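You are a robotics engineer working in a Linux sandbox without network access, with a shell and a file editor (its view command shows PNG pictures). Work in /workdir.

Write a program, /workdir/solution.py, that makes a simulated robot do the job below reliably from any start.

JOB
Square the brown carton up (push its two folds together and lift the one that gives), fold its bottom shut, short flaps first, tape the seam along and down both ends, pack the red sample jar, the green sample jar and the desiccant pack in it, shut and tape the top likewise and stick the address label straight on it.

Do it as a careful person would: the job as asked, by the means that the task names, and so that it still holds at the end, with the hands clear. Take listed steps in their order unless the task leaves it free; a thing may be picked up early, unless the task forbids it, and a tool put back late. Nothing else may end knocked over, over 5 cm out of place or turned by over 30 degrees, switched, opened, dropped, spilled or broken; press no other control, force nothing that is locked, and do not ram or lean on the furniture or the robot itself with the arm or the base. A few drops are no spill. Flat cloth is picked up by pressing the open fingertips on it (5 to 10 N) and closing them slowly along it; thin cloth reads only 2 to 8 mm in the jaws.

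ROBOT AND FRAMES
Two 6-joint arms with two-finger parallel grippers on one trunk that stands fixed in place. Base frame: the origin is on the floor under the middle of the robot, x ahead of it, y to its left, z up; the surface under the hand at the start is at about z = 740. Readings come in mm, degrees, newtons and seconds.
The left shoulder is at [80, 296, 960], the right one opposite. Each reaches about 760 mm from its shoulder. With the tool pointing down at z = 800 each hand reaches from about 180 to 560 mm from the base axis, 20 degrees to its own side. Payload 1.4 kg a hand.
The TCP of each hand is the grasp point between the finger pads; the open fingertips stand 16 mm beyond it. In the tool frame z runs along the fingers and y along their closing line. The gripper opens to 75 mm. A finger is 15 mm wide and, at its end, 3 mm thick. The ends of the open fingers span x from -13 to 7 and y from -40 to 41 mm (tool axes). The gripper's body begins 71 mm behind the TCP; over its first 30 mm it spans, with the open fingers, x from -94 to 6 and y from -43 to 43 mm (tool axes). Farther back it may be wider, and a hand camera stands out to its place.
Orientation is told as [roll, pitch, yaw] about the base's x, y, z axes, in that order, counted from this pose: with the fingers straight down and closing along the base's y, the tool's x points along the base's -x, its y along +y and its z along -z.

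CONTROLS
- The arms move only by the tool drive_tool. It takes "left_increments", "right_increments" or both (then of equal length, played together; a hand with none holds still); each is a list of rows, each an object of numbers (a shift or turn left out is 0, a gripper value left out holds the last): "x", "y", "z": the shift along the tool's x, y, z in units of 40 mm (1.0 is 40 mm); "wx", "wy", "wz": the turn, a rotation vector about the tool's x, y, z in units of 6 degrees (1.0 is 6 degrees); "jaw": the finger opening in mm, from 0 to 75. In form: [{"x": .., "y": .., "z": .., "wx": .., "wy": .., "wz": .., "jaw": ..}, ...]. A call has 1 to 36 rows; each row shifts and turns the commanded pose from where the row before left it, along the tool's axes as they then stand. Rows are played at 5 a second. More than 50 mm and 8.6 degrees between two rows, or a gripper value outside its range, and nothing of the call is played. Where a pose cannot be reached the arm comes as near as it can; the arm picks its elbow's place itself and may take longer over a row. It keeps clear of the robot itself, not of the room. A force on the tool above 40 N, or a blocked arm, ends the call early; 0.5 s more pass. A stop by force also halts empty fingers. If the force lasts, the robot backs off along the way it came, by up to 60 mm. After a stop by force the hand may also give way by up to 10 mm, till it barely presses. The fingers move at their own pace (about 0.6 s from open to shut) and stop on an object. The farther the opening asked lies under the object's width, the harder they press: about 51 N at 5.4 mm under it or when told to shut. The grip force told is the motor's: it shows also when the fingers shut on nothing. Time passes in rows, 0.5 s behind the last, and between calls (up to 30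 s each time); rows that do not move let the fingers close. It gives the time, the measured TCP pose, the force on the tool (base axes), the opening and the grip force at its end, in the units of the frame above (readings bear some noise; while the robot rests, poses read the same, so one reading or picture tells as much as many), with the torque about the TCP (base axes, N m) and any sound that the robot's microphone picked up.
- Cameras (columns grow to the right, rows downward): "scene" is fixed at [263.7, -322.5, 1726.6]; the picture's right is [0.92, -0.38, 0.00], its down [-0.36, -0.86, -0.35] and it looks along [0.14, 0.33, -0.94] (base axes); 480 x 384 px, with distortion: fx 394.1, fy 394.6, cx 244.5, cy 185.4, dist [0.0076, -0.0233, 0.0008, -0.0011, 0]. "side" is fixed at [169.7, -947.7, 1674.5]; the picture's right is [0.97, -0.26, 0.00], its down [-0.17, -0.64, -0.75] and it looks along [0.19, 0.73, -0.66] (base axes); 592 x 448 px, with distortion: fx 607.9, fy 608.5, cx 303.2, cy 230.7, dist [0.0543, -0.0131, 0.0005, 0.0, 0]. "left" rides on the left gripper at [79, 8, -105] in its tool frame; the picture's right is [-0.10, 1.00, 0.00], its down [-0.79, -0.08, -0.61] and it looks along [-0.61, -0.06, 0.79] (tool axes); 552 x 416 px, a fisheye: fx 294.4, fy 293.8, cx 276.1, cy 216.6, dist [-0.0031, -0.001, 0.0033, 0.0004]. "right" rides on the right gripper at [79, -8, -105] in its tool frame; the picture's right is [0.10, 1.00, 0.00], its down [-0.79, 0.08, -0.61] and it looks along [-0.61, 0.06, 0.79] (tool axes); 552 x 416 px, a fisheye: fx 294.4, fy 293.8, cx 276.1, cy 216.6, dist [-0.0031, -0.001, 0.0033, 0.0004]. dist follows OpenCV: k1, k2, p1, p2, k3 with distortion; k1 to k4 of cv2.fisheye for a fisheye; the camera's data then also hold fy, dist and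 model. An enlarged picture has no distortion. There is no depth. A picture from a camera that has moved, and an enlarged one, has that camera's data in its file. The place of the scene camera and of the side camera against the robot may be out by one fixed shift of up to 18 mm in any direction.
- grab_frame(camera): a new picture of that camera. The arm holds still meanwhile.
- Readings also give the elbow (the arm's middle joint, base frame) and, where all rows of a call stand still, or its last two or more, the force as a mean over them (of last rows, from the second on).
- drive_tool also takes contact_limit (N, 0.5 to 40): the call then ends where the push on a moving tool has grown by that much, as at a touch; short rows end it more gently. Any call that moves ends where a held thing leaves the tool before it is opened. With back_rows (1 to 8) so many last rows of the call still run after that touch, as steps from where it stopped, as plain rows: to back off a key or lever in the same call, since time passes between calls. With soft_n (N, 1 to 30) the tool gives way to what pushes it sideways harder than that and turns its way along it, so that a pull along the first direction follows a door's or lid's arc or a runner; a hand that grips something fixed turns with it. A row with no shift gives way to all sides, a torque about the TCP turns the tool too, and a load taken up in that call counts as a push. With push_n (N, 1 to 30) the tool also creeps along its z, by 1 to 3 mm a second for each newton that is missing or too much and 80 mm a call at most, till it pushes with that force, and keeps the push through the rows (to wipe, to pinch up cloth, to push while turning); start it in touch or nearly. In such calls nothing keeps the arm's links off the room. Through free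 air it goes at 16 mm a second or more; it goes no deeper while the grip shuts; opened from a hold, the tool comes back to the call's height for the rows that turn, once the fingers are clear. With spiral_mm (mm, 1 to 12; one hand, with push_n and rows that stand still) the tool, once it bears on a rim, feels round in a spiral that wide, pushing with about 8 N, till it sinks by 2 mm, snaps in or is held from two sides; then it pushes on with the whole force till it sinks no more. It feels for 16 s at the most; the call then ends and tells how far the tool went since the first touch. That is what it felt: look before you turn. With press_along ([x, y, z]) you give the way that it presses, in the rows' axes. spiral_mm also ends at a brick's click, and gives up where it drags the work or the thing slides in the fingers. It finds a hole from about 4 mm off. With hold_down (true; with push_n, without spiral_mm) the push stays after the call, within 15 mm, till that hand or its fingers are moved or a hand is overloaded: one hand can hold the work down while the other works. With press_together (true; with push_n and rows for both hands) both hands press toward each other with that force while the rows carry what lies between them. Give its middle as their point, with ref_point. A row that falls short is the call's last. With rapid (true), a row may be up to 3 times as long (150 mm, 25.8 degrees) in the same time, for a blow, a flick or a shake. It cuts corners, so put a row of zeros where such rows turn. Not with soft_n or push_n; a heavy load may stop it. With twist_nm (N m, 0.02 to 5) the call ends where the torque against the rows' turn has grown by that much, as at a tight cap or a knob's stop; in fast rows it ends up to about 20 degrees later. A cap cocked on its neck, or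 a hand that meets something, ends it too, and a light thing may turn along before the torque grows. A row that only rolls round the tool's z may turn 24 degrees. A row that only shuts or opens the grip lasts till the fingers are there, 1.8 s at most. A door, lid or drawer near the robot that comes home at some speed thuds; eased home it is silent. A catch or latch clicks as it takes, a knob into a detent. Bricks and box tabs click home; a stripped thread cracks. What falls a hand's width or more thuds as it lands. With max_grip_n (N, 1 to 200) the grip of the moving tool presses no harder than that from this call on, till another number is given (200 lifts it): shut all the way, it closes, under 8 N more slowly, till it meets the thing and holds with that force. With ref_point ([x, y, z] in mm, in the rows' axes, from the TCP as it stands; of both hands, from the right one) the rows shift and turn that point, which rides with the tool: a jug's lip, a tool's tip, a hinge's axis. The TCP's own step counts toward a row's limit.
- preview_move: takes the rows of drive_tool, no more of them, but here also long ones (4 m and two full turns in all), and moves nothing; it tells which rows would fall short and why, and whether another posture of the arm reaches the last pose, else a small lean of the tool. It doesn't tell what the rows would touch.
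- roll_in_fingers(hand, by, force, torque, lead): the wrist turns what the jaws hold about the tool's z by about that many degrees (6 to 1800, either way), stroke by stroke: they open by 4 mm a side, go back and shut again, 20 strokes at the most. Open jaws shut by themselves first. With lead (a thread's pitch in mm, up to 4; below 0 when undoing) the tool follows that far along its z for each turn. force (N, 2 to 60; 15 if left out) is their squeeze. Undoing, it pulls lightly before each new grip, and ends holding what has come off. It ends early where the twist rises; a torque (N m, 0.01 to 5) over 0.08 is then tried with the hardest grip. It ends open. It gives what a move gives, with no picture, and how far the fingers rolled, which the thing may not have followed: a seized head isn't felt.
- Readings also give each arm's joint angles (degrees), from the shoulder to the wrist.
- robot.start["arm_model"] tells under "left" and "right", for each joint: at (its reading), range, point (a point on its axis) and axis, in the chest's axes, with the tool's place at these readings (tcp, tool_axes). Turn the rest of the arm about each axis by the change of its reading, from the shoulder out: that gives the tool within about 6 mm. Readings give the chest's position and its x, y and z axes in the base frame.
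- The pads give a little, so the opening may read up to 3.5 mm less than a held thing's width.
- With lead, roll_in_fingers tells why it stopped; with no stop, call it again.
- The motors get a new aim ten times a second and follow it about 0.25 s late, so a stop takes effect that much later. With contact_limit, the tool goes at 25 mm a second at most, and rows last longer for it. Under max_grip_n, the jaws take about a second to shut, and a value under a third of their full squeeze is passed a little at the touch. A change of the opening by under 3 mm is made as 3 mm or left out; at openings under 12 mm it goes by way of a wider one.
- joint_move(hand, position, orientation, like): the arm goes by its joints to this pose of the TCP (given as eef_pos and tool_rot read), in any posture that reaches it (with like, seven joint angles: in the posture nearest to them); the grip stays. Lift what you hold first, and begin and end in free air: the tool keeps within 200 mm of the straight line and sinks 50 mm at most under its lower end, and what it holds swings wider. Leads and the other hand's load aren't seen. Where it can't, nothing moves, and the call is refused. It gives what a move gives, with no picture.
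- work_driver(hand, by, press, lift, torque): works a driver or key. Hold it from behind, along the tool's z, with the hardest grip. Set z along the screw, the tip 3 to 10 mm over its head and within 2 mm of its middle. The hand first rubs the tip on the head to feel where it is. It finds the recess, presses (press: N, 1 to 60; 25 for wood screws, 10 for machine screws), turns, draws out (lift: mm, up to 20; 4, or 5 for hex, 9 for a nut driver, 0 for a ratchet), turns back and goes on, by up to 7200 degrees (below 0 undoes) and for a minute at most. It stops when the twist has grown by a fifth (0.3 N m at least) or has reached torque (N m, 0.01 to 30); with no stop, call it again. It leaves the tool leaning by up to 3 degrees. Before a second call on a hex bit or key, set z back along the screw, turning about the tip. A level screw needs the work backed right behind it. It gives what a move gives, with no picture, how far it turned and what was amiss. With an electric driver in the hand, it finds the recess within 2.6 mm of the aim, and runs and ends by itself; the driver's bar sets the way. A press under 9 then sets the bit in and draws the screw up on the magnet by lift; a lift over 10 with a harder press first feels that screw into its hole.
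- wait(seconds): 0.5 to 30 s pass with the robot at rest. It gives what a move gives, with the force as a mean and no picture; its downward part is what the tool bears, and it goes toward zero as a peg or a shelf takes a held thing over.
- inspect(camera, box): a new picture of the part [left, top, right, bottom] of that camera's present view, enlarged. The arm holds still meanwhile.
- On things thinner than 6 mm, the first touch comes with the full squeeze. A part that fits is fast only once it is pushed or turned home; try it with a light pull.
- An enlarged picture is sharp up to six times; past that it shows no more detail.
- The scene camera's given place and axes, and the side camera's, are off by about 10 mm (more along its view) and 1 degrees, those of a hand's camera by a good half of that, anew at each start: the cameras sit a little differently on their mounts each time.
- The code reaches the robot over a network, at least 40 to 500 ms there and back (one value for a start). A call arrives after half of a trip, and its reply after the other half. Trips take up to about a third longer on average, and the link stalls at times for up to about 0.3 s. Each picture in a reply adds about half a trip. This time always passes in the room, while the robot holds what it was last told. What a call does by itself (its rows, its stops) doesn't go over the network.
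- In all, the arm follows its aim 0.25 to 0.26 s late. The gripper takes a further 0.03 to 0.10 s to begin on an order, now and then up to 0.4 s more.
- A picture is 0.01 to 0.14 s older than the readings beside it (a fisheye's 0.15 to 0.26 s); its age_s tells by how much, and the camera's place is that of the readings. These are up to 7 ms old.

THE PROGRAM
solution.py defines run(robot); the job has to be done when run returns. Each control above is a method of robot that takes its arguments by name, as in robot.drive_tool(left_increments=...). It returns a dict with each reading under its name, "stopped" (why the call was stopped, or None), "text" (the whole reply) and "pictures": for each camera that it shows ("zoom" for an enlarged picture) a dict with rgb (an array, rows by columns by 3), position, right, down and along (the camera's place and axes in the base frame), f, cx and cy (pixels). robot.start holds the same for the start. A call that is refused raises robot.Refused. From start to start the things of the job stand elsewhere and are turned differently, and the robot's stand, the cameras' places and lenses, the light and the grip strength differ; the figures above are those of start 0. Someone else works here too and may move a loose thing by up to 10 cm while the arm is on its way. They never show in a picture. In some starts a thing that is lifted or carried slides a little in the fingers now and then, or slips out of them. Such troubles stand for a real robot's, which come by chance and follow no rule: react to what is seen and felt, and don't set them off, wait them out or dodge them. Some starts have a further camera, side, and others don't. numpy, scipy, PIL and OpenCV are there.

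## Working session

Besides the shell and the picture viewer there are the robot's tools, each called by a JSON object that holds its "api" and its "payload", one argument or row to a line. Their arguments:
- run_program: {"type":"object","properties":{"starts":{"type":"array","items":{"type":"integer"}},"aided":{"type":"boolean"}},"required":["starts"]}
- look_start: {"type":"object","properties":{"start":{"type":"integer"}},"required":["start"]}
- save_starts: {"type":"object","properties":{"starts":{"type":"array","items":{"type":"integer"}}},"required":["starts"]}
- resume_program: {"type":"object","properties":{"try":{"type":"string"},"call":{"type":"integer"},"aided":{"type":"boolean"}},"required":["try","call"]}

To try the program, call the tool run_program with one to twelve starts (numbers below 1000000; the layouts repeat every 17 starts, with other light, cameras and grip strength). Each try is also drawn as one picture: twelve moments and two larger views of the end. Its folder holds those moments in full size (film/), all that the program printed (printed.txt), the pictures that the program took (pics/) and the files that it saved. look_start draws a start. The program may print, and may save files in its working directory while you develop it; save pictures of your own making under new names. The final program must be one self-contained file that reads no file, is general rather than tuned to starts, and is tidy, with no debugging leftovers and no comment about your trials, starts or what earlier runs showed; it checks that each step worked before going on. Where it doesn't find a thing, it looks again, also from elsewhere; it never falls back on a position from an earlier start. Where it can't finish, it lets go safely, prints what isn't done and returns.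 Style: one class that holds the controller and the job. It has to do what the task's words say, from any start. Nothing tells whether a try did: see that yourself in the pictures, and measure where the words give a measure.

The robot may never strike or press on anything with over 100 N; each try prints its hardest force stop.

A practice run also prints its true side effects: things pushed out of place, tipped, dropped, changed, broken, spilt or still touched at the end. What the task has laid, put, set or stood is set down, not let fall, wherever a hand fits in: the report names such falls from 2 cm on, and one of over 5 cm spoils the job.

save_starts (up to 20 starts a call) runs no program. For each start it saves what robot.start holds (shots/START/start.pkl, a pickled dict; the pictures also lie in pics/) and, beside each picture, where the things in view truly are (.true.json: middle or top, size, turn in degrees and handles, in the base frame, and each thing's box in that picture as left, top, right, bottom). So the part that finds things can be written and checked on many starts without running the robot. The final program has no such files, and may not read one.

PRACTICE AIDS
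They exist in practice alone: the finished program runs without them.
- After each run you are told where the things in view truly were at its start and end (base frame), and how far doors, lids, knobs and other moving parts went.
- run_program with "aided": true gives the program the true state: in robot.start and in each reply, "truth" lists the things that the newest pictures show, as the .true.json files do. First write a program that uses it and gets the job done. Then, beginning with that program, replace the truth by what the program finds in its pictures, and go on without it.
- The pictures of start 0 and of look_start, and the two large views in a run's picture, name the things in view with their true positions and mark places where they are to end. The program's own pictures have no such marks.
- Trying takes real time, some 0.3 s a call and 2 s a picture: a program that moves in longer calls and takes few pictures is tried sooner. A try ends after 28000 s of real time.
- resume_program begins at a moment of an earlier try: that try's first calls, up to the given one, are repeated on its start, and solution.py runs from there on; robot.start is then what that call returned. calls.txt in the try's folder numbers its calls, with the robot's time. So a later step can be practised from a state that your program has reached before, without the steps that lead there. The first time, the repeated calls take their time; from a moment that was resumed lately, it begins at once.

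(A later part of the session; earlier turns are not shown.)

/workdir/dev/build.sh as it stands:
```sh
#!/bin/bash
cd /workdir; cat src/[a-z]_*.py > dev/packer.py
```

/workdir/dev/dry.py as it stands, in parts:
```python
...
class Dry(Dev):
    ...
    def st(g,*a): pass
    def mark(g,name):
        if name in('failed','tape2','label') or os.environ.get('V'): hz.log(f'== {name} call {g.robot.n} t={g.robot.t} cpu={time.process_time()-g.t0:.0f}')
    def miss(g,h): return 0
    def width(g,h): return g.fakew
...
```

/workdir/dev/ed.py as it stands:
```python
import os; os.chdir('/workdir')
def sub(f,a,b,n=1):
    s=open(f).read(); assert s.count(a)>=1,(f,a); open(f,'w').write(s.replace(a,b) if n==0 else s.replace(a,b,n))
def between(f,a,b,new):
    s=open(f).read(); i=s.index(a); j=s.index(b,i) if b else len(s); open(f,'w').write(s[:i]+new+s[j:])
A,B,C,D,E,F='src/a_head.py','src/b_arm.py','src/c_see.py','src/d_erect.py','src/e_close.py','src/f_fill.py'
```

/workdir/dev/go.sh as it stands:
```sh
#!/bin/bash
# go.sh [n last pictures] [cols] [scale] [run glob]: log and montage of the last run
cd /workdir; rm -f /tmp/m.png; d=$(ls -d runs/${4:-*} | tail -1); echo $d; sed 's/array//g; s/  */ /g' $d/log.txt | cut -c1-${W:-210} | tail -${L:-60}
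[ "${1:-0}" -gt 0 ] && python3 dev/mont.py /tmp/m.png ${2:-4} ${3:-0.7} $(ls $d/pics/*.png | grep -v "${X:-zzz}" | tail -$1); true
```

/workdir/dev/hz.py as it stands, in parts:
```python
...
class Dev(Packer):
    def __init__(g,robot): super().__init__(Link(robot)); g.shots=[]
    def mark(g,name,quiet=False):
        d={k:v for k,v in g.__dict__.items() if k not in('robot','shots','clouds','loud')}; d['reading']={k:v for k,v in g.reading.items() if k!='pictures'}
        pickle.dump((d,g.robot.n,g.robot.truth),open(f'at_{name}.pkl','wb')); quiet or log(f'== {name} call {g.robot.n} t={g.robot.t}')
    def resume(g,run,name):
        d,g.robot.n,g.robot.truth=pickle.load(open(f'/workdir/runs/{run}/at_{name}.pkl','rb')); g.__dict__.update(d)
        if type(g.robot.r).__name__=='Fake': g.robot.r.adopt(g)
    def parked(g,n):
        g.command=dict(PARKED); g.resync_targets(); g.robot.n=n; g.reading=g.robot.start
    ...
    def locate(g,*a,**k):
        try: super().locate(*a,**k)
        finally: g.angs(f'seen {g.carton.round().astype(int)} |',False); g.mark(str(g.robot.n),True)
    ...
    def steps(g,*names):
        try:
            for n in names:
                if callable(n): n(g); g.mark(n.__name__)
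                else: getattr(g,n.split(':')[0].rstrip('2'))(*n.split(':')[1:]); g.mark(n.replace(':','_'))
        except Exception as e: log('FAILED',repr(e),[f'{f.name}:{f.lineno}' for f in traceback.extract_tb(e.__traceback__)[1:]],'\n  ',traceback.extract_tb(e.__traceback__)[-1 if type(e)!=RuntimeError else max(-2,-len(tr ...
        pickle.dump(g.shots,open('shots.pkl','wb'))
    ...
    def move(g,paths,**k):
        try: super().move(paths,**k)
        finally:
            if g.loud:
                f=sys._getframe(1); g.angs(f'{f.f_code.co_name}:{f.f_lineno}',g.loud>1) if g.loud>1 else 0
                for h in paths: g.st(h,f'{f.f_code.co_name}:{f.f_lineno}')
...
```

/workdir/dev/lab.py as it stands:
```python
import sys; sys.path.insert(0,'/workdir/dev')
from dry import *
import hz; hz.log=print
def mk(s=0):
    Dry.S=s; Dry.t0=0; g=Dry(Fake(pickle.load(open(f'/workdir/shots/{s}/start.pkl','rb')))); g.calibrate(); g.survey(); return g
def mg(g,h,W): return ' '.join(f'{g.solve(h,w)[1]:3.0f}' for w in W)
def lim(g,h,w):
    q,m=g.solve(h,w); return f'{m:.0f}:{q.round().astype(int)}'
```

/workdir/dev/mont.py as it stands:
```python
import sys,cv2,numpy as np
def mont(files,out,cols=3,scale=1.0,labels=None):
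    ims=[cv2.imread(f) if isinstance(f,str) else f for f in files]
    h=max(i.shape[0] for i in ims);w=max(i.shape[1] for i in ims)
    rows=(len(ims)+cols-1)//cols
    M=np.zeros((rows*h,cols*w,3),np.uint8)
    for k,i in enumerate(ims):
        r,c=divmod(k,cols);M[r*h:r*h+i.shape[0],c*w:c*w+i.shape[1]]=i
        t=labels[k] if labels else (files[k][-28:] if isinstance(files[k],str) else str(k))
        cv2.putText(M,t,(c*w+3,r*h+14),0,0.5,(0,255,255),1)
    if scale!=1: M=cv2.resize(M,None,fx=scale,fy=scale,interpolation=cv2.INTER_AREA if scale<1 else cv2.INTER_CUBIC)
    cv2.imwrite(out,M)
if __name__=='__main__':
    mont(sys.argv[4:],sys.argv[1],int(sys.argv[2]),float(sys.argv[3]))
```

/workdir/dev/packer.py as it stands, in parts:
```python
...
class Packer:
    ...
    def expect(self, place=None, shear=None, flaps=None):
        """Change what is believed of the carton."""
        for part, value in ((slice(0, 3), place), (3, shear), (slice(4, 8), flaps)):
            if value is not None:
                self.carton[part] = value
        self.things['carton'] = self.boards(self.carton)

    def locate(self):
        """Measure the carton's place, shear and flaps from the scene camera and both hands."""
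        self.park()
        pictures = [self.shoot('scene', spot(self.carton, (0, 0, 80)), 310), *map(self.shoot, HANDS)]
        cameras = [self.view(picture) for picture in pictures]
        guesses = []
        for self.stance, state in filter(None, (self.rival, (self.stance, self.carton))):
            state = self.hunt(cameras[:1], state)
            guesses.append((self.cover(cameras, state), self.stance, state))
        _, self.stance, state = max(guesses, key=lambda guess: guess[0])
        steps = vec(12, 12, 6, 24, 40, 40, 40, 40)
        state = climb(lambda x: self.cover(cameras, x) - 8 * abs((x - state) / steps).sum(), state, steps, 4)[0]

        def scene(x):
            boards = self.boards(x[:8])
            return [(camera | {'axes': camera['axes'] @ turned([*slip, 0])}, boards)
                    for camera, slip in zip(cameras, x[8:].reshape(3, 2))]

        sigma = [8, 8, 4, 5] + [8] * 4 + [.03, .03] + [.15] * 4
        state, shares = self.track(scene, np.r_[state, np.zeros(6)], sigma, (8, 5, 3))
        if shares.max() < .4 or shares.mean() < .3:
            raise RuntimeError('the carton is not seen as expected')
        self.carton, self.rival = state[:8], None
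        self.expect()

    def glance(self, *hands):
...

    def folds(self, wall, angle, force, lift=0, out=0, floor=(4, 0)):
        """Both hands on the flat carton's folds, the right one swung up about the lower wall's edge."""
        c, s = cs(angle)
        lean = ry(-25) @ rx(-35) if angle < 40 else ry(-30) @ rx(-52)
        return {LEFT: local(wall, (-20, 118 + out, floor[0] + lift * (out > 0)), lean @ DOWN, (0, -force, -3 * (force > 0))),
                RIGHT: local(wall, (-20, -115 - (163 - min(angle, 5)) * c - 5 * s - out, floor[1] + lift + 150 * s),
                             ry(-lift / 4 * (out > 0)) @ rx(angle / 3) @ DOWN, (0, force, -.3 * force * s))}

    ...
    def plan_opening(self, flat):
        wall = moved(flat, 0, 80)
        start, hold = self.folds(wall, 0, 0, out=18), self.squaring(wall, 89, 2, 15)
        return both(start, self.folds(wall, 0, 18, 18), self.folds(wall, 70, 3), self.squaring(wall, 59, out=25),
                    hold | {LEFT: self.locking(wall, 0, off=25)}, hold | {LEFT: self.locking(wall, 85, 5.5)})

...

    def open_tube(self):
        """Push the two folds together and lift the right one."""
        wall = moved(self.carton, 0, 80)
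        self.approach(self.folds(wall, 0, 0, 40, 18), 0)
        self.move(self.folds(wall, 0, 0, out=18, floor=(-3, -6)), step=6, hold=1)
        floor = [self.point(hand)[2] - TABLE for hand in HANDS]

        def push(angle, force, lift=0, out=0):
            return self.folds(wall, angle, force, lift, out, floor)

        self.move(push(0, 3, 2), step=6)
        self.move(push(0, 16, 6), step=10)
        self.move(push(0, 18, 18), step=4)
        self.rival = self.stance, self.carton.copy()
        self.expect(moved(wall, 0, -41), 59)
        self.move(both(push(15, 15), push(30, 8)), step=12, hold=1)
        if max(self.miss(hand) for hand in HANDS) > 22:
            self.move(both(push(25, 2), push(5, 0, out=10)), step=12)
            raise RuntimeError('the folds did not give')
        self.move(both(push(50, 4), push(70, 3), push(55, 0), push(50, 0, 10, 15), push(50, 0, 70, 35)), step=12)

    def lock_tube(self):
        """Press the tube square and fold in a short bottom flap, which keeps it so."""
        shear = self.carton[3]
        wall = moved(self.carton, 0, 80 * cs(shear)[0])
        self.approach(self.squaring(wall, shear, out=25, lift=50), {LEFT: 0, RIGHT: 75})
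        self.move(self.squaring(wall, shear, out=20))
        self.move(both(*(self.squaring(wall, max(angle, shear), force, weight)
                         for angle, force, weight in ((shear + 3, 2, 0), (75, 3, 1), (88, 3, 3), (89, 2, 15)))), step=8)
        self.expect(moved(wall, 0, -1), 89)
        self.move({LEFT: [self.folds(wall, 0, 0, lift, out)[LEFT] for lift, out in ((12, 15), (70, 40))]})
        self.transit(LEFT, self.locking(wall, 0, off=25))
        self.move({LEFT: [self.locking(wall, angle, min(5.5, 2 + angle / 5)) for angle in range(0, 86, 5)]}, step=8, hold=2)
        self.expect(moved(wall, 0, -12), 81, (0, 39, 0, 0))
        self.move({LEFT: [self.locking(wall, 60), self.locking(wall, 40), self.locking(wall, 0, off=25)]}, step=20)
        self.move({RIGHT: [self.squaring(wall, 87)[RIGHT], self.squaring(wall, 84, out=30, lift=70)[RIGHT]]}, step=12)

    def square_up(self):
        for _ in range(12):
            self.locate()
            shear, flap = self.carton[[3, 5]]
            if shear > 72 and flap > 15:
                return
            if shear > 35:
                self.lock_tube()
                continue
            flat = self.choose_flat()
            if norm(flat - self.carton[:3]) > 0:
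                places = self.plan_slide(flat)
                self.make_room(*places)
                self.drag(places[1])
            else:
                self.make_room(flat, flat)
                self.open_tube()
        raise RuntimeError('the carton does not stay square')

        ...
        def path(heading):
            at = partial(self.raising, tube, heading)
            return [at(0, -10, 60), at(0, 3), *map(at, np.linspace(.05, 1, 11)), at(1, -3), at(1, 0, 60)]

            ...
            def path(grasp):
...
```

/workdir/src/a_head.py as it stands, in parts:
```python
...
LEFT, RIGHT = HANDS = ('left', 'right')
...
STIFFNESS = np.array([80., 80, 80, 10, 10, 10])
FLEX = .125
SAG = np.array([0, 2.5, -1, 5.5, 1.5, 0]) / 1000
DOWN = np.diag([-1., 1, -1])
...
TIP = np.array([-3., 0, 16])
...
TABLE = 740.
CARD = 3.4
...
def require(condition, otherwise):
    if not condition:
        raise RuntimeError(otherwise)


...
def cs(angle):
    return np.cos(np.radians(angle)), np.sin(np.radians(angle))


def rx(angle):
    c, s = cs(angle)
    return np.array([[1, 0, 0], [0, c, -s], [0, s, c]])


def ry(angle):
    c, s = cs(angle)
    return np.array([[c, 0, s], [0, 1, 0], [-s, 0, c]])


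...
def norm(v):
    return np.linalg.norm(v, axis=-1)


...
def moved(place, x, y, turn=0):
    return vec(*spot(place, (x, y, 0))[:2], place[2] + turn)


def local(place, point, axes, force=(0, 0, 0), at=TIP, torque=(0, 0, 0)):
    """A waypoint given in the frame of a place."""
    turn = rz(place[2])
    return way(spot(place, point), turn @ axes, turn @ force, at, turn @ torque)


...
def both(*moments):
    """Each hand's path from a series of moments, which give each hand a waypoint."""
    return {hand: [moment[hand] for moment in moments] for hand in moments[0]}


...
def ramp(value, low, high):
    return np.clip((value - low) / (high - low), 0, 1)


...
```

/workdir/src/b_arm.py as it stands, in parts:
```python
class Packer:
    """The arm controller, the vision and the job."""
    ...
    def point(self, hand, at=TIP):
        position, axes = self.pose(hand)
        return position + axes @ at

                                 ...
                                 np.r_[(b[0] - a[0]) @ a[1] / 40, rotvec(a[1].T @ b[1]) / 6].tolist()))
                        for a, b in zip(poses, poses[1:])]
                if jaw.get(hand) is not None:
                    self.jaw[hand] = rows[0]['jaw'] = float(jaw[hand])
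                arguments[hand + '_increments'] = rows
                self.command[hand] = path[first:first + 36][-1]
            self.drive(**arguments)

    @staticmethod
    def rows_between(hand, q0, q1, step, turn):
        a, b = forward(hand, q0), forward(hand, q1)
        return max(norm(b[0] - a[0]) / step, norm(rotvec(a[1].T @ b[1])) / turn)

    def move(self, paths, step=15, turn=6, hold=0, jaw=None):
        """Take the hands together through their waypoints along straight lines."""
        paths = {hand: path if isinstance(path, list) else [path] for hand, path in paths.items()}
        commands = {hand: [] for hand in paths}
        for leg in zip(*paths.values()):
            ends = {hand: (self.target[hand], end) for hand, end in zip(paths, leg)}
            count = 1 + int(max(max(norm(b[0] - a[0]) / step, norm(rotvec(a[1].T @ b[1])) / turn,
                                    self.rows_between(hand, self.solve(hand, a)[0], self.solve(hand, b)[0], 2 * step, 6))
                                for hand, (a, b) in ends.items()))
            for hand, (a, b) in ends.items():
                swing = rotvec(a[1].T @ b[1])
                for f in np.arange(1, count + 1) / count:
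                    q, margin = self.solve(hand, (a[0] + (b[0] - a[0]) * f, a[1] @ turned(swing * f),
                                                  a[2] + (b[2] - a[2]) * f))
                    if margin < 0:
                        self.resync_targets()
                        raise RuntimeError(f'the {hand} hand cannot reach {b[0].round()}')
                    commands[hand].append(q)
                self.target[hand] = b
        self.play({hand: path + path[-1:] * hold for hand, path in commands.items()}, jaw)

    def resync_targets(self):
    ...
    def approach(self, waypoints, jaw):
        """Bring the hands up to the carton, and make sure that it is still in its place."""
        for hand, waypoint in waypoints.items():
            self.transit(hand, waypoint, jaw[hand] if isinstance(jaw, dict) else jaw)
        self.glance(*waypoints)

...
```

```bash
cd /workdir; python3 - <<'E'
import sys; sys.path.insert(0,'dev')
from ed import *
sub(A,"FLEX = .125","FLEX = .085")
sub(D,"(0, -force, -3 * (force > 0))),","(0, -force, -(3 + force / 6) * (force > 0))),")
sub(D,"ry(-lift / 4 * (out > 0)) @ rx(angle / 3) @ DOWN","ry(-lift / 4 * (out > 0)) @ rx(max(angle - 10, 0) / 3) @ DOWN")
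sub(D,"self.folds(wall, 0, 18, 18), self.folds(wall, 70, 3)","self.folds(wall, 0, 25, 18), self.folds(wall, 70, 3)")
between(D,"    def open_tube(self):","    def lock_tube",'''    def open_tube(self, strength):
        """Push the two folds together and lift the right one."""
        wall = moved(self.carton, 0, 80)
        self.approach(self.folds(wall, 0, 0, 40, 18), 0)
        self.move(self.folds(wall, 0, 0, out=18, floor=(-3, -6)), step=6, hold=1)
        floor = [self.point(hand)[2] - TABLE for hand in HANDS]

        def push(angle, force, lift=0, out=0):
            return self.folds(wall, angle, force, lift, out, floor)

        def span():
            return norm(self.point(LEFT) - self.point(RIGHT))

        self.move(both(push(0, 2, 4), push(0, 6, 5), push(0, 12, 5)), step=5, hold=1)
        flat = span()
        require(380 < flat < 410, 'the folds are not between the fingers')
        self.move(both(push(0, 14, 20), push(0, strength, 20)), step=5, hold=2)
        self.move(both(push(10, strength - 3, 4), push(15, 15, 2), push(30, 8)), step=10, hold=1)
        if span() > flat - 5:
            return self.move(both(push(0, 8, 4), push(0, 0, 4), push(0, 0, 40, 18)), step=10)
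        self.rival = self.stance, self.carton.copy()
        self.expect(moved(wall, 0, -41), 59)
        self.move(both(push(50, 4), push(70, 3), push(55, 0), push(50, 0, 10, 15), push(50, 0, 70, 35)), step=12)

''')
sub(D,"        for _ in range(12):\n            self.locate()","        strength = 25\n        for _ in range(12):\n            self.locate()")
sub(D,"                self.open_tube()","                self.open_tube(strength)\n                strength = min(strength + 2, 29)")
E
bash dev/build.sh
cat > solution.py <<'E'
import sys; sys.path.insert(0,'/workdir/dev')
from hz import *
def run(robot):
    g=Dev(robot); g.resume('048_start0','failed'); g.parked(68); g.carton[:]=(446,-212.5,-2.4,2,0,0,0,0); g.rival=None
    g.loud=1
    g.steps('square_up','stand_up','fold_short',lambda g:setattr(g,'loud',0),'fold_long','tape','turn_over','pack:red','pack:green','pack:pack','fold_short2','fold_long2','tape2')
E
```

```text
(no output)
```

{"api": "resume_program", "payload": {
  "try": "048_start0",
  "call": 68,
  "aided": true
}}

```text
start 0: the program ran to its end; ended at 416 s after 126 calls; force stops 1, the hardest at 40 N; side effects: none; picture: runs/054_start0/film.png
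truly, at the start (base frame, mm): brown carton middle [412.0, -70.0, 742.0], turned -90.0 degrees; red sample jar middle [300.0, 237.0, 760.0], turned 121.0 degrees; brown carton inside top [367.0, -70.0, 823.0], turned -90.0 degrees; green sample jar middle [424.0, 189.0, 760.0], turned -6.0 degrees; desiccant pack middle [430.0, 304.0, 752.0], turned -174.0 degrees; address label middle [527.0, 190.0, 815.0], turned -90.0 degrees; brown carton left bottom flap middle [325.0, -35.0, 748.0], turned to 0.0 degrees (shut 90.0, open 0.0); brown carton front bottom flap middle [321.0, -70.0, 742.0], turned to 0.0 degrees (shut 90.0, open 0.0); brown carton left wall middle [412.0, -35.0, 748.0], turned to 2.0 degrees (shut 90.0, open 0.0); brown carton back bottom flap middle [321.0, -230.0, 751.0], turned to 0.0 degrees (shut 90.0, open 0.0); brown carton right bottom flap middle [324.0, -265.0, 745.0], turned to -0.0 degrees (shut 90.0, open 0.0); brown carton back wall middle [412.0, -230.0, 751.0], turned to 178.0 degrees (shut 90.0, open 0.0); brown carton left top flap middle [499.0, -35.0, 748.0], turned to 0.0 degrees (shut 90.0, open 0.0); brown carton front top flap middle [503.0, -70.0, 742.0], turned to 0.0 degrees (shut 90.0, open 0.0); brown carton right wall middle [412.0, -265.0, 745.0], turned to 2.0 degrees (shut 90.0, open 0.0); brown carton back top flap middle [503.0, -230.0, 751.0], turned to 0.0 degrees (shut 90.0, open 0.0)
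truly, at the end (base frame, mm): brown carton middle [447.0, -113.0, 742.0], turned -89.0 degrees; red sample jar middle [300.0, 237.0, 760.0], turned 121.0 degrees; brown carton inside top [403.0, -115.0, 823.0], turned -89.0 degrees; green sample jar middle [424.0, 189.0, 760.0], turned -6.0 degrees; desiccant pack middle [430.0, 304.0, 752.0], turned -174.0 degrees; address label middle [527.0, 190.0, 815.0], turned -90.0 degrees; brown carton right wall middle [452.0, -306.0, 762.0], turned to 14.5 degrees (shut 90.0, open 0.0); brown carton left wall middle [446.0, -75.0, 766.0], turned to 14.5 degrees (shut 90.0, open 0.0); brown carton left bottom flap middle [359.0, -78.0, 766.0], turned to -0.1 degrees (shut 90.0, open 0.0); brown carton right bottom flap middle [365.0, -308.0, 762.0], turned to -0.0 degrees (shut 90.0, open 0.0); brown carton back wall middle [451.0, -268.0, 786.0], turned to 165.5 degrees (shut 90.0, open 0.0); brown carton right top flap middle [540.0, -304.0, 762.0], turned to -0.0 degrees (shut 90.0, open 0.0); brown carton left top flap middle [534.0, -73.0, 766.0], turned to -0.0 degrees (shut 90.0, open 0.0); brown carton front bottom flap middle [356.0, -116.0, 742.0], turned to 0.7 degrees (shut 90.0, open 0.0); brown carton back bottom flap middle [360.0, -271.0, 786.0], turned to 0.0 degrees (shut 90.0, open 0.0); blue tape gun middle [443.0, -583.0, 769.0], turned 25.0 degrees
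truly, parts that move: brown carton left bottom flap turns from 90 (shut) to 0 (open) degrees: 0 at the start, -0.1 to 0 on the way, -0.1 at the end; brown carton front bottom flap turns from 90 (shut) to 0 (open) degrees: 0 at the start, 0 to 1 on the way, 0.7 at the end; brown carton left wall turns from 90 (shut) to 0 (open) degrees: 2 at the start, 2 to 45.9 on the way, 14.5 at the end; brown carton back bottom flap turns from 90 (shut) to 0 (open) degrees: 0 at the start, 0 to 0 on the way, 0 at the end; brown carton right bottom flap turns from 90 (shut) to 0 (open) degrees: -0 at the start, -0 to -0 on the way, -0 at the end; brown carton back wall turns from 90 (shut) to 0 (open) degrees: 178 at the start, 134.1 to 178 on the way, 165.5 at the end; brown carton left top flap turns from 90 (shut) to 0 (open) degrees: 0 at the start, -0.1 to 0 on the way, -0 at the end; brown carton front top flap turns from 90 (shut) to 0 (open) degrees: 0 at the start, 0 to 1 on the way, 1 at the end
```

```bash
cd /workdir; L=100 W=150 bash dev/go.sh
```

```text
runs/054_start0
#71 seen [ 446 -212 -3 1 0 3 1 3] | [ 445.7 -210.7 -92.4] z=746 tilt=0
#76 open_tube:1073 l tip=[437.5 2.8 742.4] e=[ 1.6 -1.3 5.4] er=[-0.3 -0.2 -0.1] F=[-0.8 0.4 0.4] w=0.0
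#76 open_tube:1073 r tip=[ 418.9 -427.4 737.2] e=[ 2.1 -0.1 3.2] er=[ 0.2 -0.7 -0.1] F=[ 0.2 -0.2 1.2] w=0.0
#77 open_tube:1082 l tip=[433.8 -6.6 740.7] e=[-1.2 7. -1.5] er=[0.8 0.7 0.4] F=[-1.6 15.2 6.9] w=0.0
#77 open_tube:1082 r tip=[ 416.2 -399.6 738.4] e=[-1.1 9.3 -3.8] er=[1.6 0.5 0.1] F=[ 2.9 -11.1 -0.7] w=0.0
#78 open_tube:1085 l tip=[433.8 -6.3 740.1] e=[-1.2 7.2 -2.1] er=[1.1 0.6 0.5] F=[ 0. 26. 6.2] w=0.0
#78 open_tube:1085 r tip=[ 413.6 -399. 757.3] e=[-3.5 9.8 0.1] er=[2. 1.2 0.1] F=[ 2.6 -23.3 -0.3] w=0.0
#79 open_tube:1086 l tip=[434.6 -8.9 741.4] e=[-0.5 4.8 -0.8] er=[0.6 0.5 0.4] F=[1.2 9.5 6.2] w=0.0
#79 open_tube:1086 r tip=[ 411.8 -384.6 804.8] e=[-6.2 1.1 -7.3] er=[-0.1 2. -0.2] F=[ 1. -7.7 -0.7] w=0.0
#80 open_tube:1091 l tip=[437.1 19.4 807.1] e=[ 0.5 -1.8 -5.2] er=[0.5 0.5 0.2] F=[ 2.7 -1.7 -2.7] w=0.0
#80 open_tube:1091 r tip=[ 418.1 -386.4 919.2] e=[-0.2 0.4 -2.9] er=[-0.2 0.6 0. ] F=[ 2.3 0.4 -0.2] w=0.0
#85 seen [ 445 -195 -2 15 3 3 2 142] | [ 444.8 -195.2 -92.4] z=764 tilt=0?
#90 drag:1065 l tip=[ 434.3 -114.3 751. ] e=[-3.3 -3.9 2.1] er=[-0.7 0.7 -0.8] F=[-3.4 6.2 5.6] w=0.0
#90 drag:1065 r tip=[ 445.6 -323.1 752.3] e=[ 3.2 -2.8 3.2] er=[-0.9 -0.9 -0. ] F=[-3.4 1.6 7.7] w=0.0
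#91 drag:1067 l tip=[ 436.5 -110.5 793. ] e=[-1.1 -0.3 -6.8] er=[ 0.2 0.9 -0.2] F=[-4.9 5.4 -0.7] w=0.0
#91 drag:1067 r tip=[ 438.3 -320.7 791.4] e=[-3.6 -0.4 -8.5] er=[-0.5 0.9 0. ] F=[ 2.7 -0.2 -2.1] w=0.0
#96 seen [ 445 -217 0 1 13 35 11 182] | [ 445.2 -216.7 -90.4] z=746 tilt=0?
#101 open_tube:1073 l tip=[424.6 -1.3 742.1] e=[ 1. -0.6 5. ] er=[ 0. -0.3 -0.2] F=[0. 0.1 2. ] w=0.0
#101 open_tube:1073 r tip=[ 426.5 -433.4 737.5] e=[ 0.8 -0.9 3.5] er=[ 0.4 -0.7 0.1] F=[-2.4 0.3 1.6] w=0.0
#102 open_tube:1082 l tip=[418.7 -16.6 740.9] e=[-4.7 2. -0.9] er=[ 0.5 0.8 -0.3] F=[-3.6 14.5 7. ] w=0.0
#102 open_tube:1082 r tip=[ 424.7 -410.3 739.3] e=[-0.7 4.1 -3.2] er=[ 0.8 0.3 -0.1] F=[ 2.3 -11. -0.8] w=0.0
#103 open_tube:1085 l tip=[418. -14.4 739. ] e=[-5.4 4. -2.8] er=[0.9 1. 0. ] F=[-0.8 27.3 7.6] w=0.0
#103 open_tube:1085 r tip=[ 422.8 -408.8 760. ] e=[-2.4 5.5 2.6] er=[1.1 0.7 0. ] F=[ -2.1 -24. 3.3] w=0.0
#104 open_tube:1086 l tip=[418.8 -16.9 740.7] e=[-4.6 1.7 -1.2] er=[ 0.4 0.8 -0.4] F=[-1. 8.3 6.1] w=0.0
#104 open_tube:1086 r tip=[ 419.5 -391.6 807.3] e=[-5.4 -0.4 -5.1] er=[-0.8 1.5 -0.2] F=[ 0.2 -8.4 1. ] w=0.0
#105 open_tube:1091 l tip=[423.2 14.8 806.5] e=[-0.3 -1.7 -5.5] er=[0.2 0.1 0.4] F=[ 1.4 -0.6 -4.3] w=0.0
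#105 open_tube:1091 r tip=[ 425.2 -391.1 917.8] e=[ 0. 0.9 -4.5] er=[-0.1 0.8 -0.3] F=[ 5.4 -1.4 0.7] w=0.0
#110 seen [ 440 -201 -1 15 3 3 3 147] | [ 439.3 -201.2 -91.4] z=765 tilt=0?
#115 open_tube:1073 l tip=[425.9 13.2 743.3] e=[ 1.9 -1.7 6.2] er=[-0.4 -0.5 -0.1] F=[-1.4 0.2 2.4] w=0.0
#115 open_tube:1073 r tip=[ 415.7 -417.5 737.7] e=[ 0.2 -0.7 3.6] er=[ 0.2 -0.4 0.1] F=[-2.9 0.3 1.6] w=0.0
#116 open_tube:1082 l tip=[419. 2.9 740.6] e=[-4.4 5.7 -2.4] er=[1. 1.4 0.3] F=[-3.4 14.6 5.8] w=0.0
#116 open_tube:1082 r tip=[ 415.8 -393.3 744.4] e=[0.1 5.1 1.8] er=[1.8 0.1 0.1] F=[ 0.5 -13.6 1.8] w=0.0
#117 open_tube:1085 l tip=[417.8 3.9 738.9] e=[-5.6 6.5 -4. ] er=[1.4 1.5 0.6] F=[ 0.2 30.4 8.1] w=0.0
#117 open_tube:1085 r tip=[ 416.4 -358.7 792. ] e=[ 0.4 36.9 34. ] er=[12.1 -0.9 -0.5] F=[ 0.2 -27.4 17.5] w=0.0
#118 open_tube:1086 l tip=[418.6 -1. 741.3] e=[-4.8 1.9 -1.7] er=[0.7 1.1 0.1] F=[-0.7 8.9 5.4] w=0.0
#118 open_tube:1086 r tip=[ 410.6 -350.5 808. ] e=[-5.2 23.2 -4.9] er=[ 5.5 1.4 -0.8] F=[-0.2 -3.8 -0.2] w=0.0
#119 open_tube:1091 l tip=[425.1 30.7 808.1] e=[ 0.8 -1.3 -5.2] er=[0.1 0.3 0.3] F=[ 3.3 -1.9 -3.1] w=0.0
#119 open_tube:1091 r tip=[ 416.6 -374.9 919.9] e=[ 0.6 1.5 -2.5] er=[-0.3 0.7 -0. ] F=[ 4.9 -1.5 0.8] w=0.0
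#124 seen [ 437 -186 -3 16 3 4 8 148] | [ 435.9 -185.7 -92.4] z=766 tilt=0?
#129 drag:1065 l tip=[ 438.8 -117.6 751.1] e=[ 1.2 -6.9 2.1] er=[-1.9 -0.1 -0.6] F=[-3. 6.9 5.6] w=0.0
#129 drag:1065 r tip=[ 448.1 -328. 752. ] e=[ 5.4 -7.4 2.9] er=[-1.9 -1.3 -0.2] F=[-2. 1.3 6.6] w=0.0
#130 drag:1067 l tip=[ 435.3 -107.9 783.3] e=[ -2.1 2. -16.6] er=[ 1. 1. -0.1] F=[ 0.4 -0.7 -1.2] w=0.0
#130 drag:1067 r tip=[ 436.7 -321.9 792.3] e=[-5.4 -1.6 -7.6] er=[-0.7 1.1 0.2] F=[-0.3 0. -1.8] w=0.0
#135 seen [ 448 -219 -3 1 7 8 1 179] | [ 447.7 -218.8 -93.4] z=746 tilt=0?
#140 open_tube:1073 l tip=[440.1 -3.8 741.4] e=[ 1.9 -1.9 4.3] er=[-0.4 -0.5 -0.2] F=[-0.1 -0.3 1.9] w=0.0
#140 open_tube:1073 r tip=[ 416.8 -433.1 737. ] e=[-0.5 0.2 3. ] er=[ 0.2 -0.5 0. ] F=[-3.6 0.4 1.9] w=0.0
#141 open_tube:1082 l tip=[437.5 -14.1 740.9] e=[ 0.2 5.6 -0.4] er=[0.5 0.3 0.4] F=[-2.7 15.8 6.7] w=0.0
#141 open_tube:1082 r tip=[ 416. -406.7 737.6] e=[-1.9 8.2 -4.4] er=[ 1.6 0.4 -0.1] F=[-1.1 -9.4 0.5] w=0.0
#142 open_tube:1085 l tip=[437.4 -13.7 739.6] e=[ 0.1 5.9 -1.6] er=[1. 0.3 0.4] F=[-0.1 30.6 8.3] w=0.0
#142 open_tube:1085 r tip=[ 414.5 -405.2 759.9] e=[-3.2 9.5 2.9] er=[ 2.1 1.1 -0.1] F=[ 0. -26. 2.9] w=0.0
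#143 open_tube:1086 l tip=[438.6 -16.1 741.8] e=[1.4 3.6 0.5] er=[0.5 0.4 0.2] F=[-3.2 11.8 7.2] w=0.0
#143 open_tube:1086 r tip=[ 411.9 -389.8 805.7] e=[-6.7 1.9 -6.2] er=[-0.1 2.1 -0.2] F=[-1.7 -5.7 0. ] w=0.0
#144 open_tube:1091 l tip=[439.9 13.2 805.3] e=[ 0.9 -2. -6. ] er=[0.1 0.2 0.3] F=[ 2.9 -2. -2.4] w=0.0
#144 open_tube:1091 r tip=[ 419.6 -391.7 917.2] e=[ 0.7 1.1 -4.6] er=[-0.2 1. 0.2] F=[ 6.3 -2.4 2. ] w=0.0
#149 seen [ 443 -204 -4 14 3 4 2 144] | [ 443.3 -204.2 -93.4] z=764 tilt=0?
#154 open_tube:1073 l tip=[438.1 10.6 742. ] e=[ 0.9 -2.2 4.9] er=[-0.4 -0.1 -0.3] F=[-0.3 -0.5 2.4] w=0.0
#154 open_tube:1073 r tip=[ 408.1 -417.6 737.1] e=[-0.7 0.4 3.1] er=[ 0.3 -0.3 0.1] F=[-3.7 0.7 1.9] w=0.0
#155 open_tube:1082 l tip=[434.9 2.1 740.8] e=[-1.2 6.9 -0.9] er=[0.8 0.8 0.6] F=[-2.4 14.2 7.6] w=0.0
#155 open_tube:1082 r tip=[ 408.3 -394.3 740.3] e=[-1.5 5.4 -1.7] er=[ 1.7 0.4 -0.1] F=[ 0.4 -12.9 0.8] w=0.0
#156 open_tube:1085 l tip=[434.2 2.8 739.7] e=[-1.9 7.5 -2. ] er=[1.2 0.9 0.8] F=[-2.2 32.1 9.1] w=0.0
#156 open_tube:1085 r tip=[ 408.9 -367.6 784. ] e=[-1.1 29.8 26.7] er=[ 9.7 -0.3 0. ] F=[ -1. -26.7 14.2] w=0.0
#157 open_tube:1086 l tip=[433.2 -1.8 741.1] e=[-2.8 3. -0.7] er=[0.9 0.8 0.1] F=[0.5 8.5 4.8] w=0.0
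#157 open_tube:1086 r tip=[ 407.9 -353. 807.3] e=[-3.3 22.2 -5. ] er=[ 5.2 1.1 -0.6] F=[ 4.2 -4.5 -0.5] w=0.0
#158 open_tube:1091 l tip=[439.3 28.7 804.9] e=[ 0.9 -1.2 -7. ] er=[0.3 0.3 0.3] F=[ 2.2 -0.7 -2.5] w=0.0
#158 open_tube:1091 r tip=[ 411.8 -376.4 919.1] e=[ 0.6 1.2 -2.8] er=[-0.2 0.8 0.1] F=[ 3.2 -1.9 0.9] w=0.0
#163 seen [ 439 -189 -6 15 5 4 6 139] | [ 439.9 -188.7 -95.4] z=765 tilt=0?
#168 drag:1065 l tip=[ 430.3 -117.5 750.2] e=[-4.5 -6.6 1.3] er=[-1.3 0.6 -1.2] F=[-4.1 5.7 5.7] w=0.0
#168 drag:1065 r tip=[ 452.9 -326.8 752.3] e=[ 7.3 -6.2 3.1] er=[-2. -1.8 -0.1] F=[-3.9 2.1 6.5] w=0.0
#169 drag:1067 l tip=[ 430. -108.4 784.7] e=[ -4.6 1.8 -15.1] er=[ 0.8 1.4 -0.3] F=[-1.1 0.8 -2.5] w=0.0
#169 drag:1067 r tip=[ 438.8 -321.6 791.4] e=[-5.9 -1.4 -8.5] er=[-0.6 1.1 0.2] F=[ 0.6 0.8 -2.8] w=0.0
#174 seen [ 449 -218 2 1 10 9 2 179] | [ 448.7 -218.8 -88.4] z=746 tilt=0?
#179 open_tube:1073 l tip=[422. -4.1 741.6] e=[ 1.8 -0.7 4.5] er=[-0.2 -0.3 -0.5] F=[-0.6 0.1 1.9] w=0.0
#179 open_tube:1073 r tip=[ 438.8 -434.4 737.1] e=[1.4 0.6 3.1] er=[ 0. -0.7 0.2] F=[-4.4 0.7 1.4] w=0.0
#180 open_tube:1082 l tip=[418. -14.1 740.2] e=[-2.8 7. -1.1] er=[0.9 0.7 0. ] F=[-2. 13.5 7.4] w=0.0
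#180 open_tube:1082 r tip=[ 435.5 -407.3 737.7] e=[-0.8 9.2 -4.4] er=[1.8 0.6 0.2] F=[ 4.3 -10.8 0.1] w=0.0
#181 open_tube:1085 l tip=[418.2 -13. 738.4] e=[-2.6 8. -2.8] er=[1.3 0.8 0.4] F=[-2.6 30.7 9. ] w=0.0
#181 open_tube:1085 r tip=[ 433. -406.9 759.2] e=[-3.2 9.6 2.2] er=[1.5 1.1 0.2] F=[ 2.2 -27.4 3.6] w=0.0
#182 open_tube:1086 l tip=[420.1 -15.7 741. ] e=[-0.7 5.4 -0.5] er=[0.6 0.5 0. ] F=[-1.7 10.6 7. ] w=0.0
#182 open_tube:1086 r tip=[ 427.6 -391.3 804.5] e=[-7.3 2.1 -7.5] er=[-0.2 2.3 -0. ] F=[ 0.5 -8.3 0.6] w=0.0
#183 open_tube:1091 l tip=[421.5 12.1 806.1] e=[ 1.9 -1.6 -5.5] er=[-0. 0.1 0.2] F=[ 2.6 -1.8 -1.9] w=0.0
#183 open_tube:1091 r tip=[ 434.2 -393.9 917.4] e=[-1.1 0.5 -4.4] er=[-0.3 1.3 0. ] F=[ 3.7 -0.2 1.5] w=0.0
#188 seen [ 443 -205 1 14 2 3 2 144] | [ 442.3 -204.7 -88.4] z=764 tilt=0?
#193 open_tube:1073 l tip=[419.7 10.1 741.3] e=[ 1.2 -0.7 4.3] er=[-0.3 -0.2 -0.4] F=[-1.2 1.6 2.7] w=0.0
#193 open_tube:1073 r tip=[ 427.1 -420.6 737.2] e=[-0.3 0.4 3.1] er=[ 0.2 -0.6 0.5] F=[-2.3 0.5 1.8] w=0.0
#194 STOP stopped in row 5 (left hand): the force on the tool passed its limit at 40 N (the readings are from after the stop); the commanded pose is n
#194 open_tube:1082 l tip=[420.2 5.5 741.3] e=[0. 0. 0.] er=[0. 0. 0.] F=[0.2 0.3 0.2] w=0.0
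#194 open_tube:1082 r tip=[ 426.9 -405. 737.2] e=[0. 0. 0.] er=[0. 0. 0.] F=[-1.2 0.8 -0.2] w=0.0
FAILED RuntimeError('stopped in row 5 (left hand): the force on the tool passed its limit at 40 N (the readings are from after the stop); the commande
 self.drive(**arguments)
== failed call 194 t=415.7
```

```bash
cd /workdir; cat runs/023*/solution.py | cut -c1-250 | head -40; cat runs/023*/log.txt | cut -c1-160 | head -24; cat runs/023*/calls.txt | wc -l; ls runs/023*; head -3 runs/023*/calls.txt
```

```text
import sys; sys.path.insert(0,'/workdir/dev')
from rig import *
def run(robot):
    g=Rig(robot); g.resume('021_start0',31)
    t=T(g,'brown carton'); hd=t['yaw']+90; C=Rz(hd); o=A(*t['centre'][:2],740)
    W=lambda a,b,z: o+C@A(a,b,z)
    RR=C@Rx(30)@D0; RL=C@Ry(-25)@Rx(-35)@D0; FT=(-3,39,16); RT=(-3,-37.5,16)
    def top(th,Fy,Fz,out=0):
        c,s=cs(th); r=126
        P=tipat(W(-15,-115-r*c-3.4*s-out,3.4+r*s-3.4*c),RR,RT)
        return bearw('right',P,RR,[(RT,C@A(0,Fy,0)),(FT,(0,0,-Fz))])
    def stop(F,out=0,z=5): return tp('left',W(-15,118+out,z),RL,C@A(0,-F,-2 if F else 0))
    def flap(f,r=58,off=6):
        c,s=cs(f); return tp('left',W(-47-r*c-off*s,115-r*s+off*c,60),aim(hd-70+25*f/90,58,65+20*f/90))
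    p=top(59,0,0,25); g.move(right=[(p[0]+A(0,0,60),p[1]),p],left=[stop(0,20,40),stop(0,15,3)],jaw={'right':75},step=15)
    for th,Fy,Fz in((62,2,0),(75,3,1),(88,3,3),(89,2,15)):
        g.move(right=top(th,Fy,Fz),left=stop(Fy),step=8); g.pic('scene'); log(tip(g,'right',RT),g.force('right')); angs(g)
    g.move(left=[stop(0,15,15),stop(0,40,80)]); jgo(g,left=flap(0,off=25)); g.zoomat('side',W(-60,0,80),200); angs(g)
    for f in(30,60,85,105):
        g.move(left=[flap(f-20),flap(f-10),flap(f)],step=8); g.zoomat('scene',W(-60,0,80),200); log(tip(g,'left'),g.force('left')); angs(g)
    g.move(left=[flap(60),flap(0,off=30)]); g.pic('scene'); angs(g)
    g.move(right=top(89,1,0),step=8); g.move(right=(g.cmd['right'][0]+A(0,-30,40),None),step=8); g.zoomat('side',W(-60,0,80),200); angs(g)
[ 366.4 -242.2  853.8] [ 0.7 -3.3  1.1]
#34  rw=60 lw=60 bw=119 lbf=0 rbf=0 fbf=0 bbf=0 ltf=0 rtf=0 ftf=1 btf=0 ([398.0, -67.0, 742.0], -95.0, 0)
[ 367.2 -221.9  867.7] [-0.5 -8.5  4.1]
#36  rw=68 lw=68 bw=111 lbf=0 rbf=0 fbf=0 bbf=0 ltf=0 rtf=0 btf=0 ([398.0, -67.0, 744.0], -95.0, 1)
[ 371.5 -183.8  875.9] [-1.6 -1.5  3.5]
#38  rw=88 lw=88 bw=91 lbf=0 rbf=0 fbf=0 bbf=0 ltf=0 rtf=0 ftf=1 btf=0 ([399.0, -68.0, 742.0], -95.0, 0)
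[ 372.  -185.2  872.7] [-1.5 -1.6 16.7]
#40  rw=88 lw=88 bw=91 lbf=0 rbf=0 fbf=0 bbf=0 ltf=0 rtf=0 ftf=1 btf=0 ([399.0, -68.0, 742.0], -95.0, 0)
#44  rw=88 lw=88 bw=91 lbf=0 rbf=0 fbf=0 bbf=0 ltf=0 rtf=0 ftf=1 btf=0 ([399.0, -68.0, 742.0], -95.0, 0)
[303.2  46.  789.7] [-1.8  5.1  4.6]
#46  rw=88 lw=88 bw=91 lbf=8 rbf=0 fbf=0 bbf=0 ltf=0 rtf=0 ftf=1 btf=0 ([399.0, -68.0, 742.0], -95.0, 0)
[318.   38.9 776. ] [-2.2  8.1  2.3]
#48  rw=88 lw=88 bw=91 lbf=17 rbf=0 fbf=0 bbf=0 ltf=0 rtf=0 ftf=1 btf=0 ([399.0, -68.0, 742.0], -95.0, 0)
[330.8  23.5 771.8] [-5.5  7.8  2.6]
#50  rw=88 lw=88 bw=91 lbf=44 rbf=0 fbf=0 bbf=0 ltf=0 rtf=0 ftf=1 btf=0 ([399.0, -68.0, 742.0], -95.0, 0)
[346.6  18.5 770.8] [-6.2  5.7  3. ]
#52  rw=88 lw=88 bw=91 lbf=56 rbf=0 fbf=0 bbf=0 ltf=0 rtf=0 ftf=1 btf=0 ([404.0, -71.0, 742.0], -97.0, 0)
#54  rw=88 lw=88 bw=91 lbf=26 rbf=0 fbf=0 bbf=0 ltf=0 rtf=0 ftf=1 btf=0 ([404.0, -71.0, 742.0], -97.0, 0)
#57  rw=83 lw=83 bw=96 lbf=26 rbf=0 fbf=0 bbf=0 ltf=0 rtf=0 ftf=1 btf=0 ([402.0, -68.0, 742.0], -98.0, 0)
57
calls.txt
film
film.png
log.txt
pics
printed.txt
solution.py
st32.pkl
st33.pkl
st34.pkl
st35.pkl
st36.pkl
st37.pkl
st38.pkl
st39.pkl
st40.pkl
st41.pkl
st42.pkl
st43.pkl
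st44.pkl
st45.pkl
st46.pkl
st47.pkl
st48.pkl
st49.pkl
st50.pkl
st51.pkl
st52.pkl
st53.pkl
st54.pkl
st55.pkl
st56.pkl
st57.pkl
1 3.2 s drive_tool
2 5.7 s drive_tool
3 7.5 s drive_tool
```

```bash
cd /workdir
python3 - <<'E'
import sys; sys.path.insert(0,'dev')
from ed import *
between(D,"    def folds(self","    @staticmethod\n    def locking",'''    @staticmethod
    def folds(wall, angle, force, lift=0, out=0, floor=(4, 0)):
        """Both hands on the flat carton's folds, the right one swung up about the lower wall's edge."""
        c, s = cs(angle)
        lean = ry(-25) @ rx(-35) if angle < 40 else ry(-30) @ rx(-52)
        point = (-20, -115 - (163 - min(angle, 5)) * c - 7 * s - out, floor[1] + lift + 138 * s)
        return {LEFT: local(wall, (-20, 118 + out, floor[0] + lift * (out > 0)), lean @ DOWN,
                            (0, -force, -(3 + force / 6) * (force > 0))),
                RIGHT: local(wall, point, ry(-lift / 4 * (out > 0)) @ rx(max(angle - 10, 0) / 3) @ DOWN, (0, force, 0))}

    def squaring(self, wall, angle, force=0, weight=0, out=0, lift=0):
        """The left hand as a stop, and the right one's open fingers astride the tube's upper edge."""
        c, s = cs(angle)
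        point = (-20, -115 - max(126 * c, 160 * c - 18) - CARD * s - out, 160 * s - 30 + lift)
        return {LEFT: self.folds(wall, 0, force, lift, out)[LEFT],
                RIGHT: local(wall, point, ry(-lift / 4) @ rx(30) @ DOWN, (0, force, -weight), (-3, -37.5, 16),
                             (-.066 * weight, 0, 0))}

''')
sub(D,"self.move(both(push(0, 2, 4), push(0, 6, 5), push(0, 12, 5)), step=5, hold=1)","self.move(both(push(0, 1, 4), push(0, 6, 5)), step=2.5)\n        self.move(push(0, 12, 5), step=5, hold=1)")
sub(D,"push(15, 15, 2), push(30, 8))","push(15, 15, 2), push(30, 9))")
sub(D,"self.expect(moved(wall, 0, -41), 59)","self.expect(moved(wall, 0, -60), 42)")
sub(D,"        self.move(both(push(50, 4), push(70, 3), push(55, 0), push(50, 0, 10, 15), push(50, 0, 70, 35)), step=12)",
"""        self.move(both(push(50, 6), push(70, 5), push(85, 4), push(100, 4)), step=10, hold=1)
        self.move(both(push(80, 0), push(60, 0), push(40, 0, 0, 10), push(35, 0, 20, 25), push(35, 0, 70, 35)), step=12)""")
sub(D,"""self.squaring(wall, shear, out=25, lift=50), {LEFT: 0, RIGHT: 75})
        self.move(self.squaring(wall, shear, out=20))
        self.move(both(*(self.squaring(wall, max(angle, shear), force, weight)
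                         for angle, force, weight in ((shear + 3, 2, 0), (75, 3, 1), (88, 3, 3), (89, 2, 15)))), step=8)""",
"""self.squaring(wall, shear, out=25, lift=50), {LEFT: 0, RIGHT: 75})
        self.move(self.squaring(wall, shear, out=15))
        self.move(self.squaring(wall, shear, 3), step=3)
        self.move(both(*(self.squaring(wall, angle, 7 - angle / 25, 3 * ramp(angle, 70, 88))
                         for angle in np.linspace(min(shear + 3, 88), 88, 6)), self.squaring(wall, 89, 2, 15)), step=8)""")
sub(D,"            if shear > 35:","            if shear > 10:")
sub(D,"self.folds(wall, 70, 3), self.squaring(wall, 59, out=25),","self.folds(wall, 100, 4), self.squaring(wall, 40, out=25),")
sub(C,"        self.carton, self.rival = state[:8], None\n","        self.carton, self.rival = state[:8], None\n        self.carton[4:] *= self.carton[3] > 65\n")
E
bash dev/build.sh
cat > solution.py <<'E'
import sys; sys.path.insert(0,'/workdir/dev')
from hz import *
def run(robot):
    g=Dev(robot); g.resume('048_start0','failed'); g.parked(68); g.carton[:]=(446,-212.5,-2.4,2,0,0,0,0); g.rival=None
    g.steps('square_up','stand_up','fold_short','fold_long','tape','turn_over','pack:red','pack:green','pack:pack','fold_short2','fold_long2','tape2')
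E
python3 - <<'E'
import sys; sys.path.insert(0,'/workdir/dev')
from lab import *
g=mk(0); g.steps('square_up','stand_up')
E
```

```text
 gun [ 347. -519.   10.] [ 360. -599.   25.]
  tight move 65 {'r:gun': -16}
  tight move 65 {'r:gun': -16}
 drag [ 412. -150.    0.] [ 430. -185.    0.]
  tight move 65 {'r:gun': 3}
FAILED RuntimeError('the folds are not between the fingers') ['square_up:1132', 'open_tube:1088', 'require:49'] 
   require(380 < flat < 410, 'the folds are not between the fingers')
== failed call 22 t=61 cpu=6
```

```bash
cd /workdir; python3 - <<'E'
import sys; sys.path.insert(0,'dev')
from ed import *
sub('dev/dry.py',"    def miss(g,h): return 0","    move=Packer.move\n    def point(g,h,at=TIP): t=g.target[h]; return t[0]+t[1]@at\n    def miss(g,h): return 0")
sub('dev/dry.py',"def mark(g,name):","def mark(g,name,quiet=False):")
E
python3 - <<'E'
import sys; sys.path.insert(0,'/workdir/dev')
from lab import *
g=mk(0); g.steps('square_up','stand_up')
E
```

```text
 gun [ 347. -519.   10.] [ 360. -599.   25.]
 drag [ 412. -150.    0.] [ 430. -185.    0.]
  tight open_tube 1085 {'r:gun': 3}
  tight open_tube 1089 {'r:gun': 3}
```

{"api": "resume_program", "payload": {
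  "try": "048_start0",
  "call": 68,
  "aided": true
}}

```text
start 0: the program ran to its end; ended at 221 s after 36 calls; force stops 0; side effects: none; picture: runs/055_start0/film.png
truly, at the start (base frame, mm): brown carton middle [412.0, -70.0, 742.0], turned -90.0 degrees; red sample jar middle [300.0, 237.0, 760.0], turned 121.0 degrees; brown carton inside top [367.0, -70.0, 823.0], turned -90.0 degrees; green sample jar middle [424.0, 189.0, 760.0], turned -6.0 degrees; desiccant pack middle [430.0, 304.0, 752.0], turned -174.0 degrees; address label middle [527.0, 190.0, 815.0], turned -90.0 degrees; brown carton left bottom flap middle [325.0, -35.0, 748.0], turned to 0.0 degrees (shut 90.0, open 0.0); brown carton front bottom flap middle [321.0, -70.0, 742.0], turned to 0.0 degrees (shut 90.0, open 0.0); brown carton left wall middle [412.0, -35.0, 748.0], turned to 2.0 degrees (shut 90.0, open 0.0); brown carton back bottom flap middle [321.0, -230.0, 751.0], turned to 0.0 degrees (shut 90.0, open 0.0); brown carton right bottom flap middle [324.0, -265.0, 745.0], turned to -0.0 degrees (shut 90.0, open 0.0); brown carton back wall middle [412.0, -230.0, 751.0], turned to 178.0 degrees (shut 90.0, open 0.0); brown carton left top flap middle [499.0, -35.0, 748.0], turned to 0.0 degrees (shut 90.0, open 0.0); brown carton front top flap middle [503.0, -70.0, 742.0], turned to 0.0 degrees (shut 90.0, open 0.0); brown carton right wall middle [412.0, -265.0, 745.0], turned to 2.0 degrees (shut 90.0, open 0.0); brown carton back top flap middle [503.0, -230.0, 751.0], turned to 0.0 degrees (shut 90.0, open 0.0)
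truly, at the end (base frame, mm): brown carton middle [440.0, -17.0, 742.0], turned -87.0 degrees; red sample jar middle [300.0, 237.0, 760.0], turned 121.0 degrees; brown carton inside top [396.0, -20.0, 824.0], turned -87.0 degrees; green sample jar middle [424.0, 189.0, 760.0], turned -6.0 degrees; desiccant pack middle [430.0, 304.0, 752.0], turned -174.0 degrees; address label middle [527.0, 190.0, 815.0], turned -90.0 degrees; label feeder middle [553.0, 190.0, 777.0], turned -90.0 degrees; brown carton left bottom flap middle [351.0, 14.0, 755.0], turned to 0.6 degrees (shut 90.0, open 0.0); brown carton left wall middle [438.0, 19.0, 755.0], turned to 6.8 degrees (shut 90.0, open 0.0); brown carton left top flap middle [525.0, 24.0, 755.0], turned to 0.0 degrees (shut 90.0, open 0.0); brown carton front bottom flap middle [349.0, -22.0, 742.0], turned to -0.1 degrees (shut 90.0, open 0.0); brown carton back bottom flap middle [358.0, -181.0, 765.0], turned to 0.0 degrees (shut 90.0, open 0.0)
truly, parts that move: brown carton left bottom flap turns from 90 (shut) to 0 (open) degrees: 0 at the start, 0 to 1.8 on the way, 0.6 at the end; brown carton front bottom flap turns from 90 (shut) to 0 (open) degrees: 0 at the start, -0.2 to 0.4 on the way, -0.1 at the end; brown carton left wall turns from 90 (shut) to 0 (open) degrees: 2 at the start, 2 to 98.4 on the way, 6.8 at the end; brown carton back bottom flap turns from 90 (shut) to 0 (open) degrees: 0 at the start, 0 to 0 on the way, 0 at the end; brown carton right bottom flap turns from 90 (shut) to 0 (open) degrees: -0 at the start, -0.2 to -0 on the way, -0.2 at the end; brown carton back wall turns from 90 (shut) to 0 (open) degrees: 178 at the start, 81.6 to 178 on the way, 173.2 at the end; brown carton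 left top flap turns from 90 (shut) to 0 (open) degrees: 0 at the start, 0 to 0 on the way, 0 at the end; brown carton front top flap turns from 90 (shut) to 0 (open) degrees: 0 at the start, 0 to 0.4 on the way, 0.2 at the end
```

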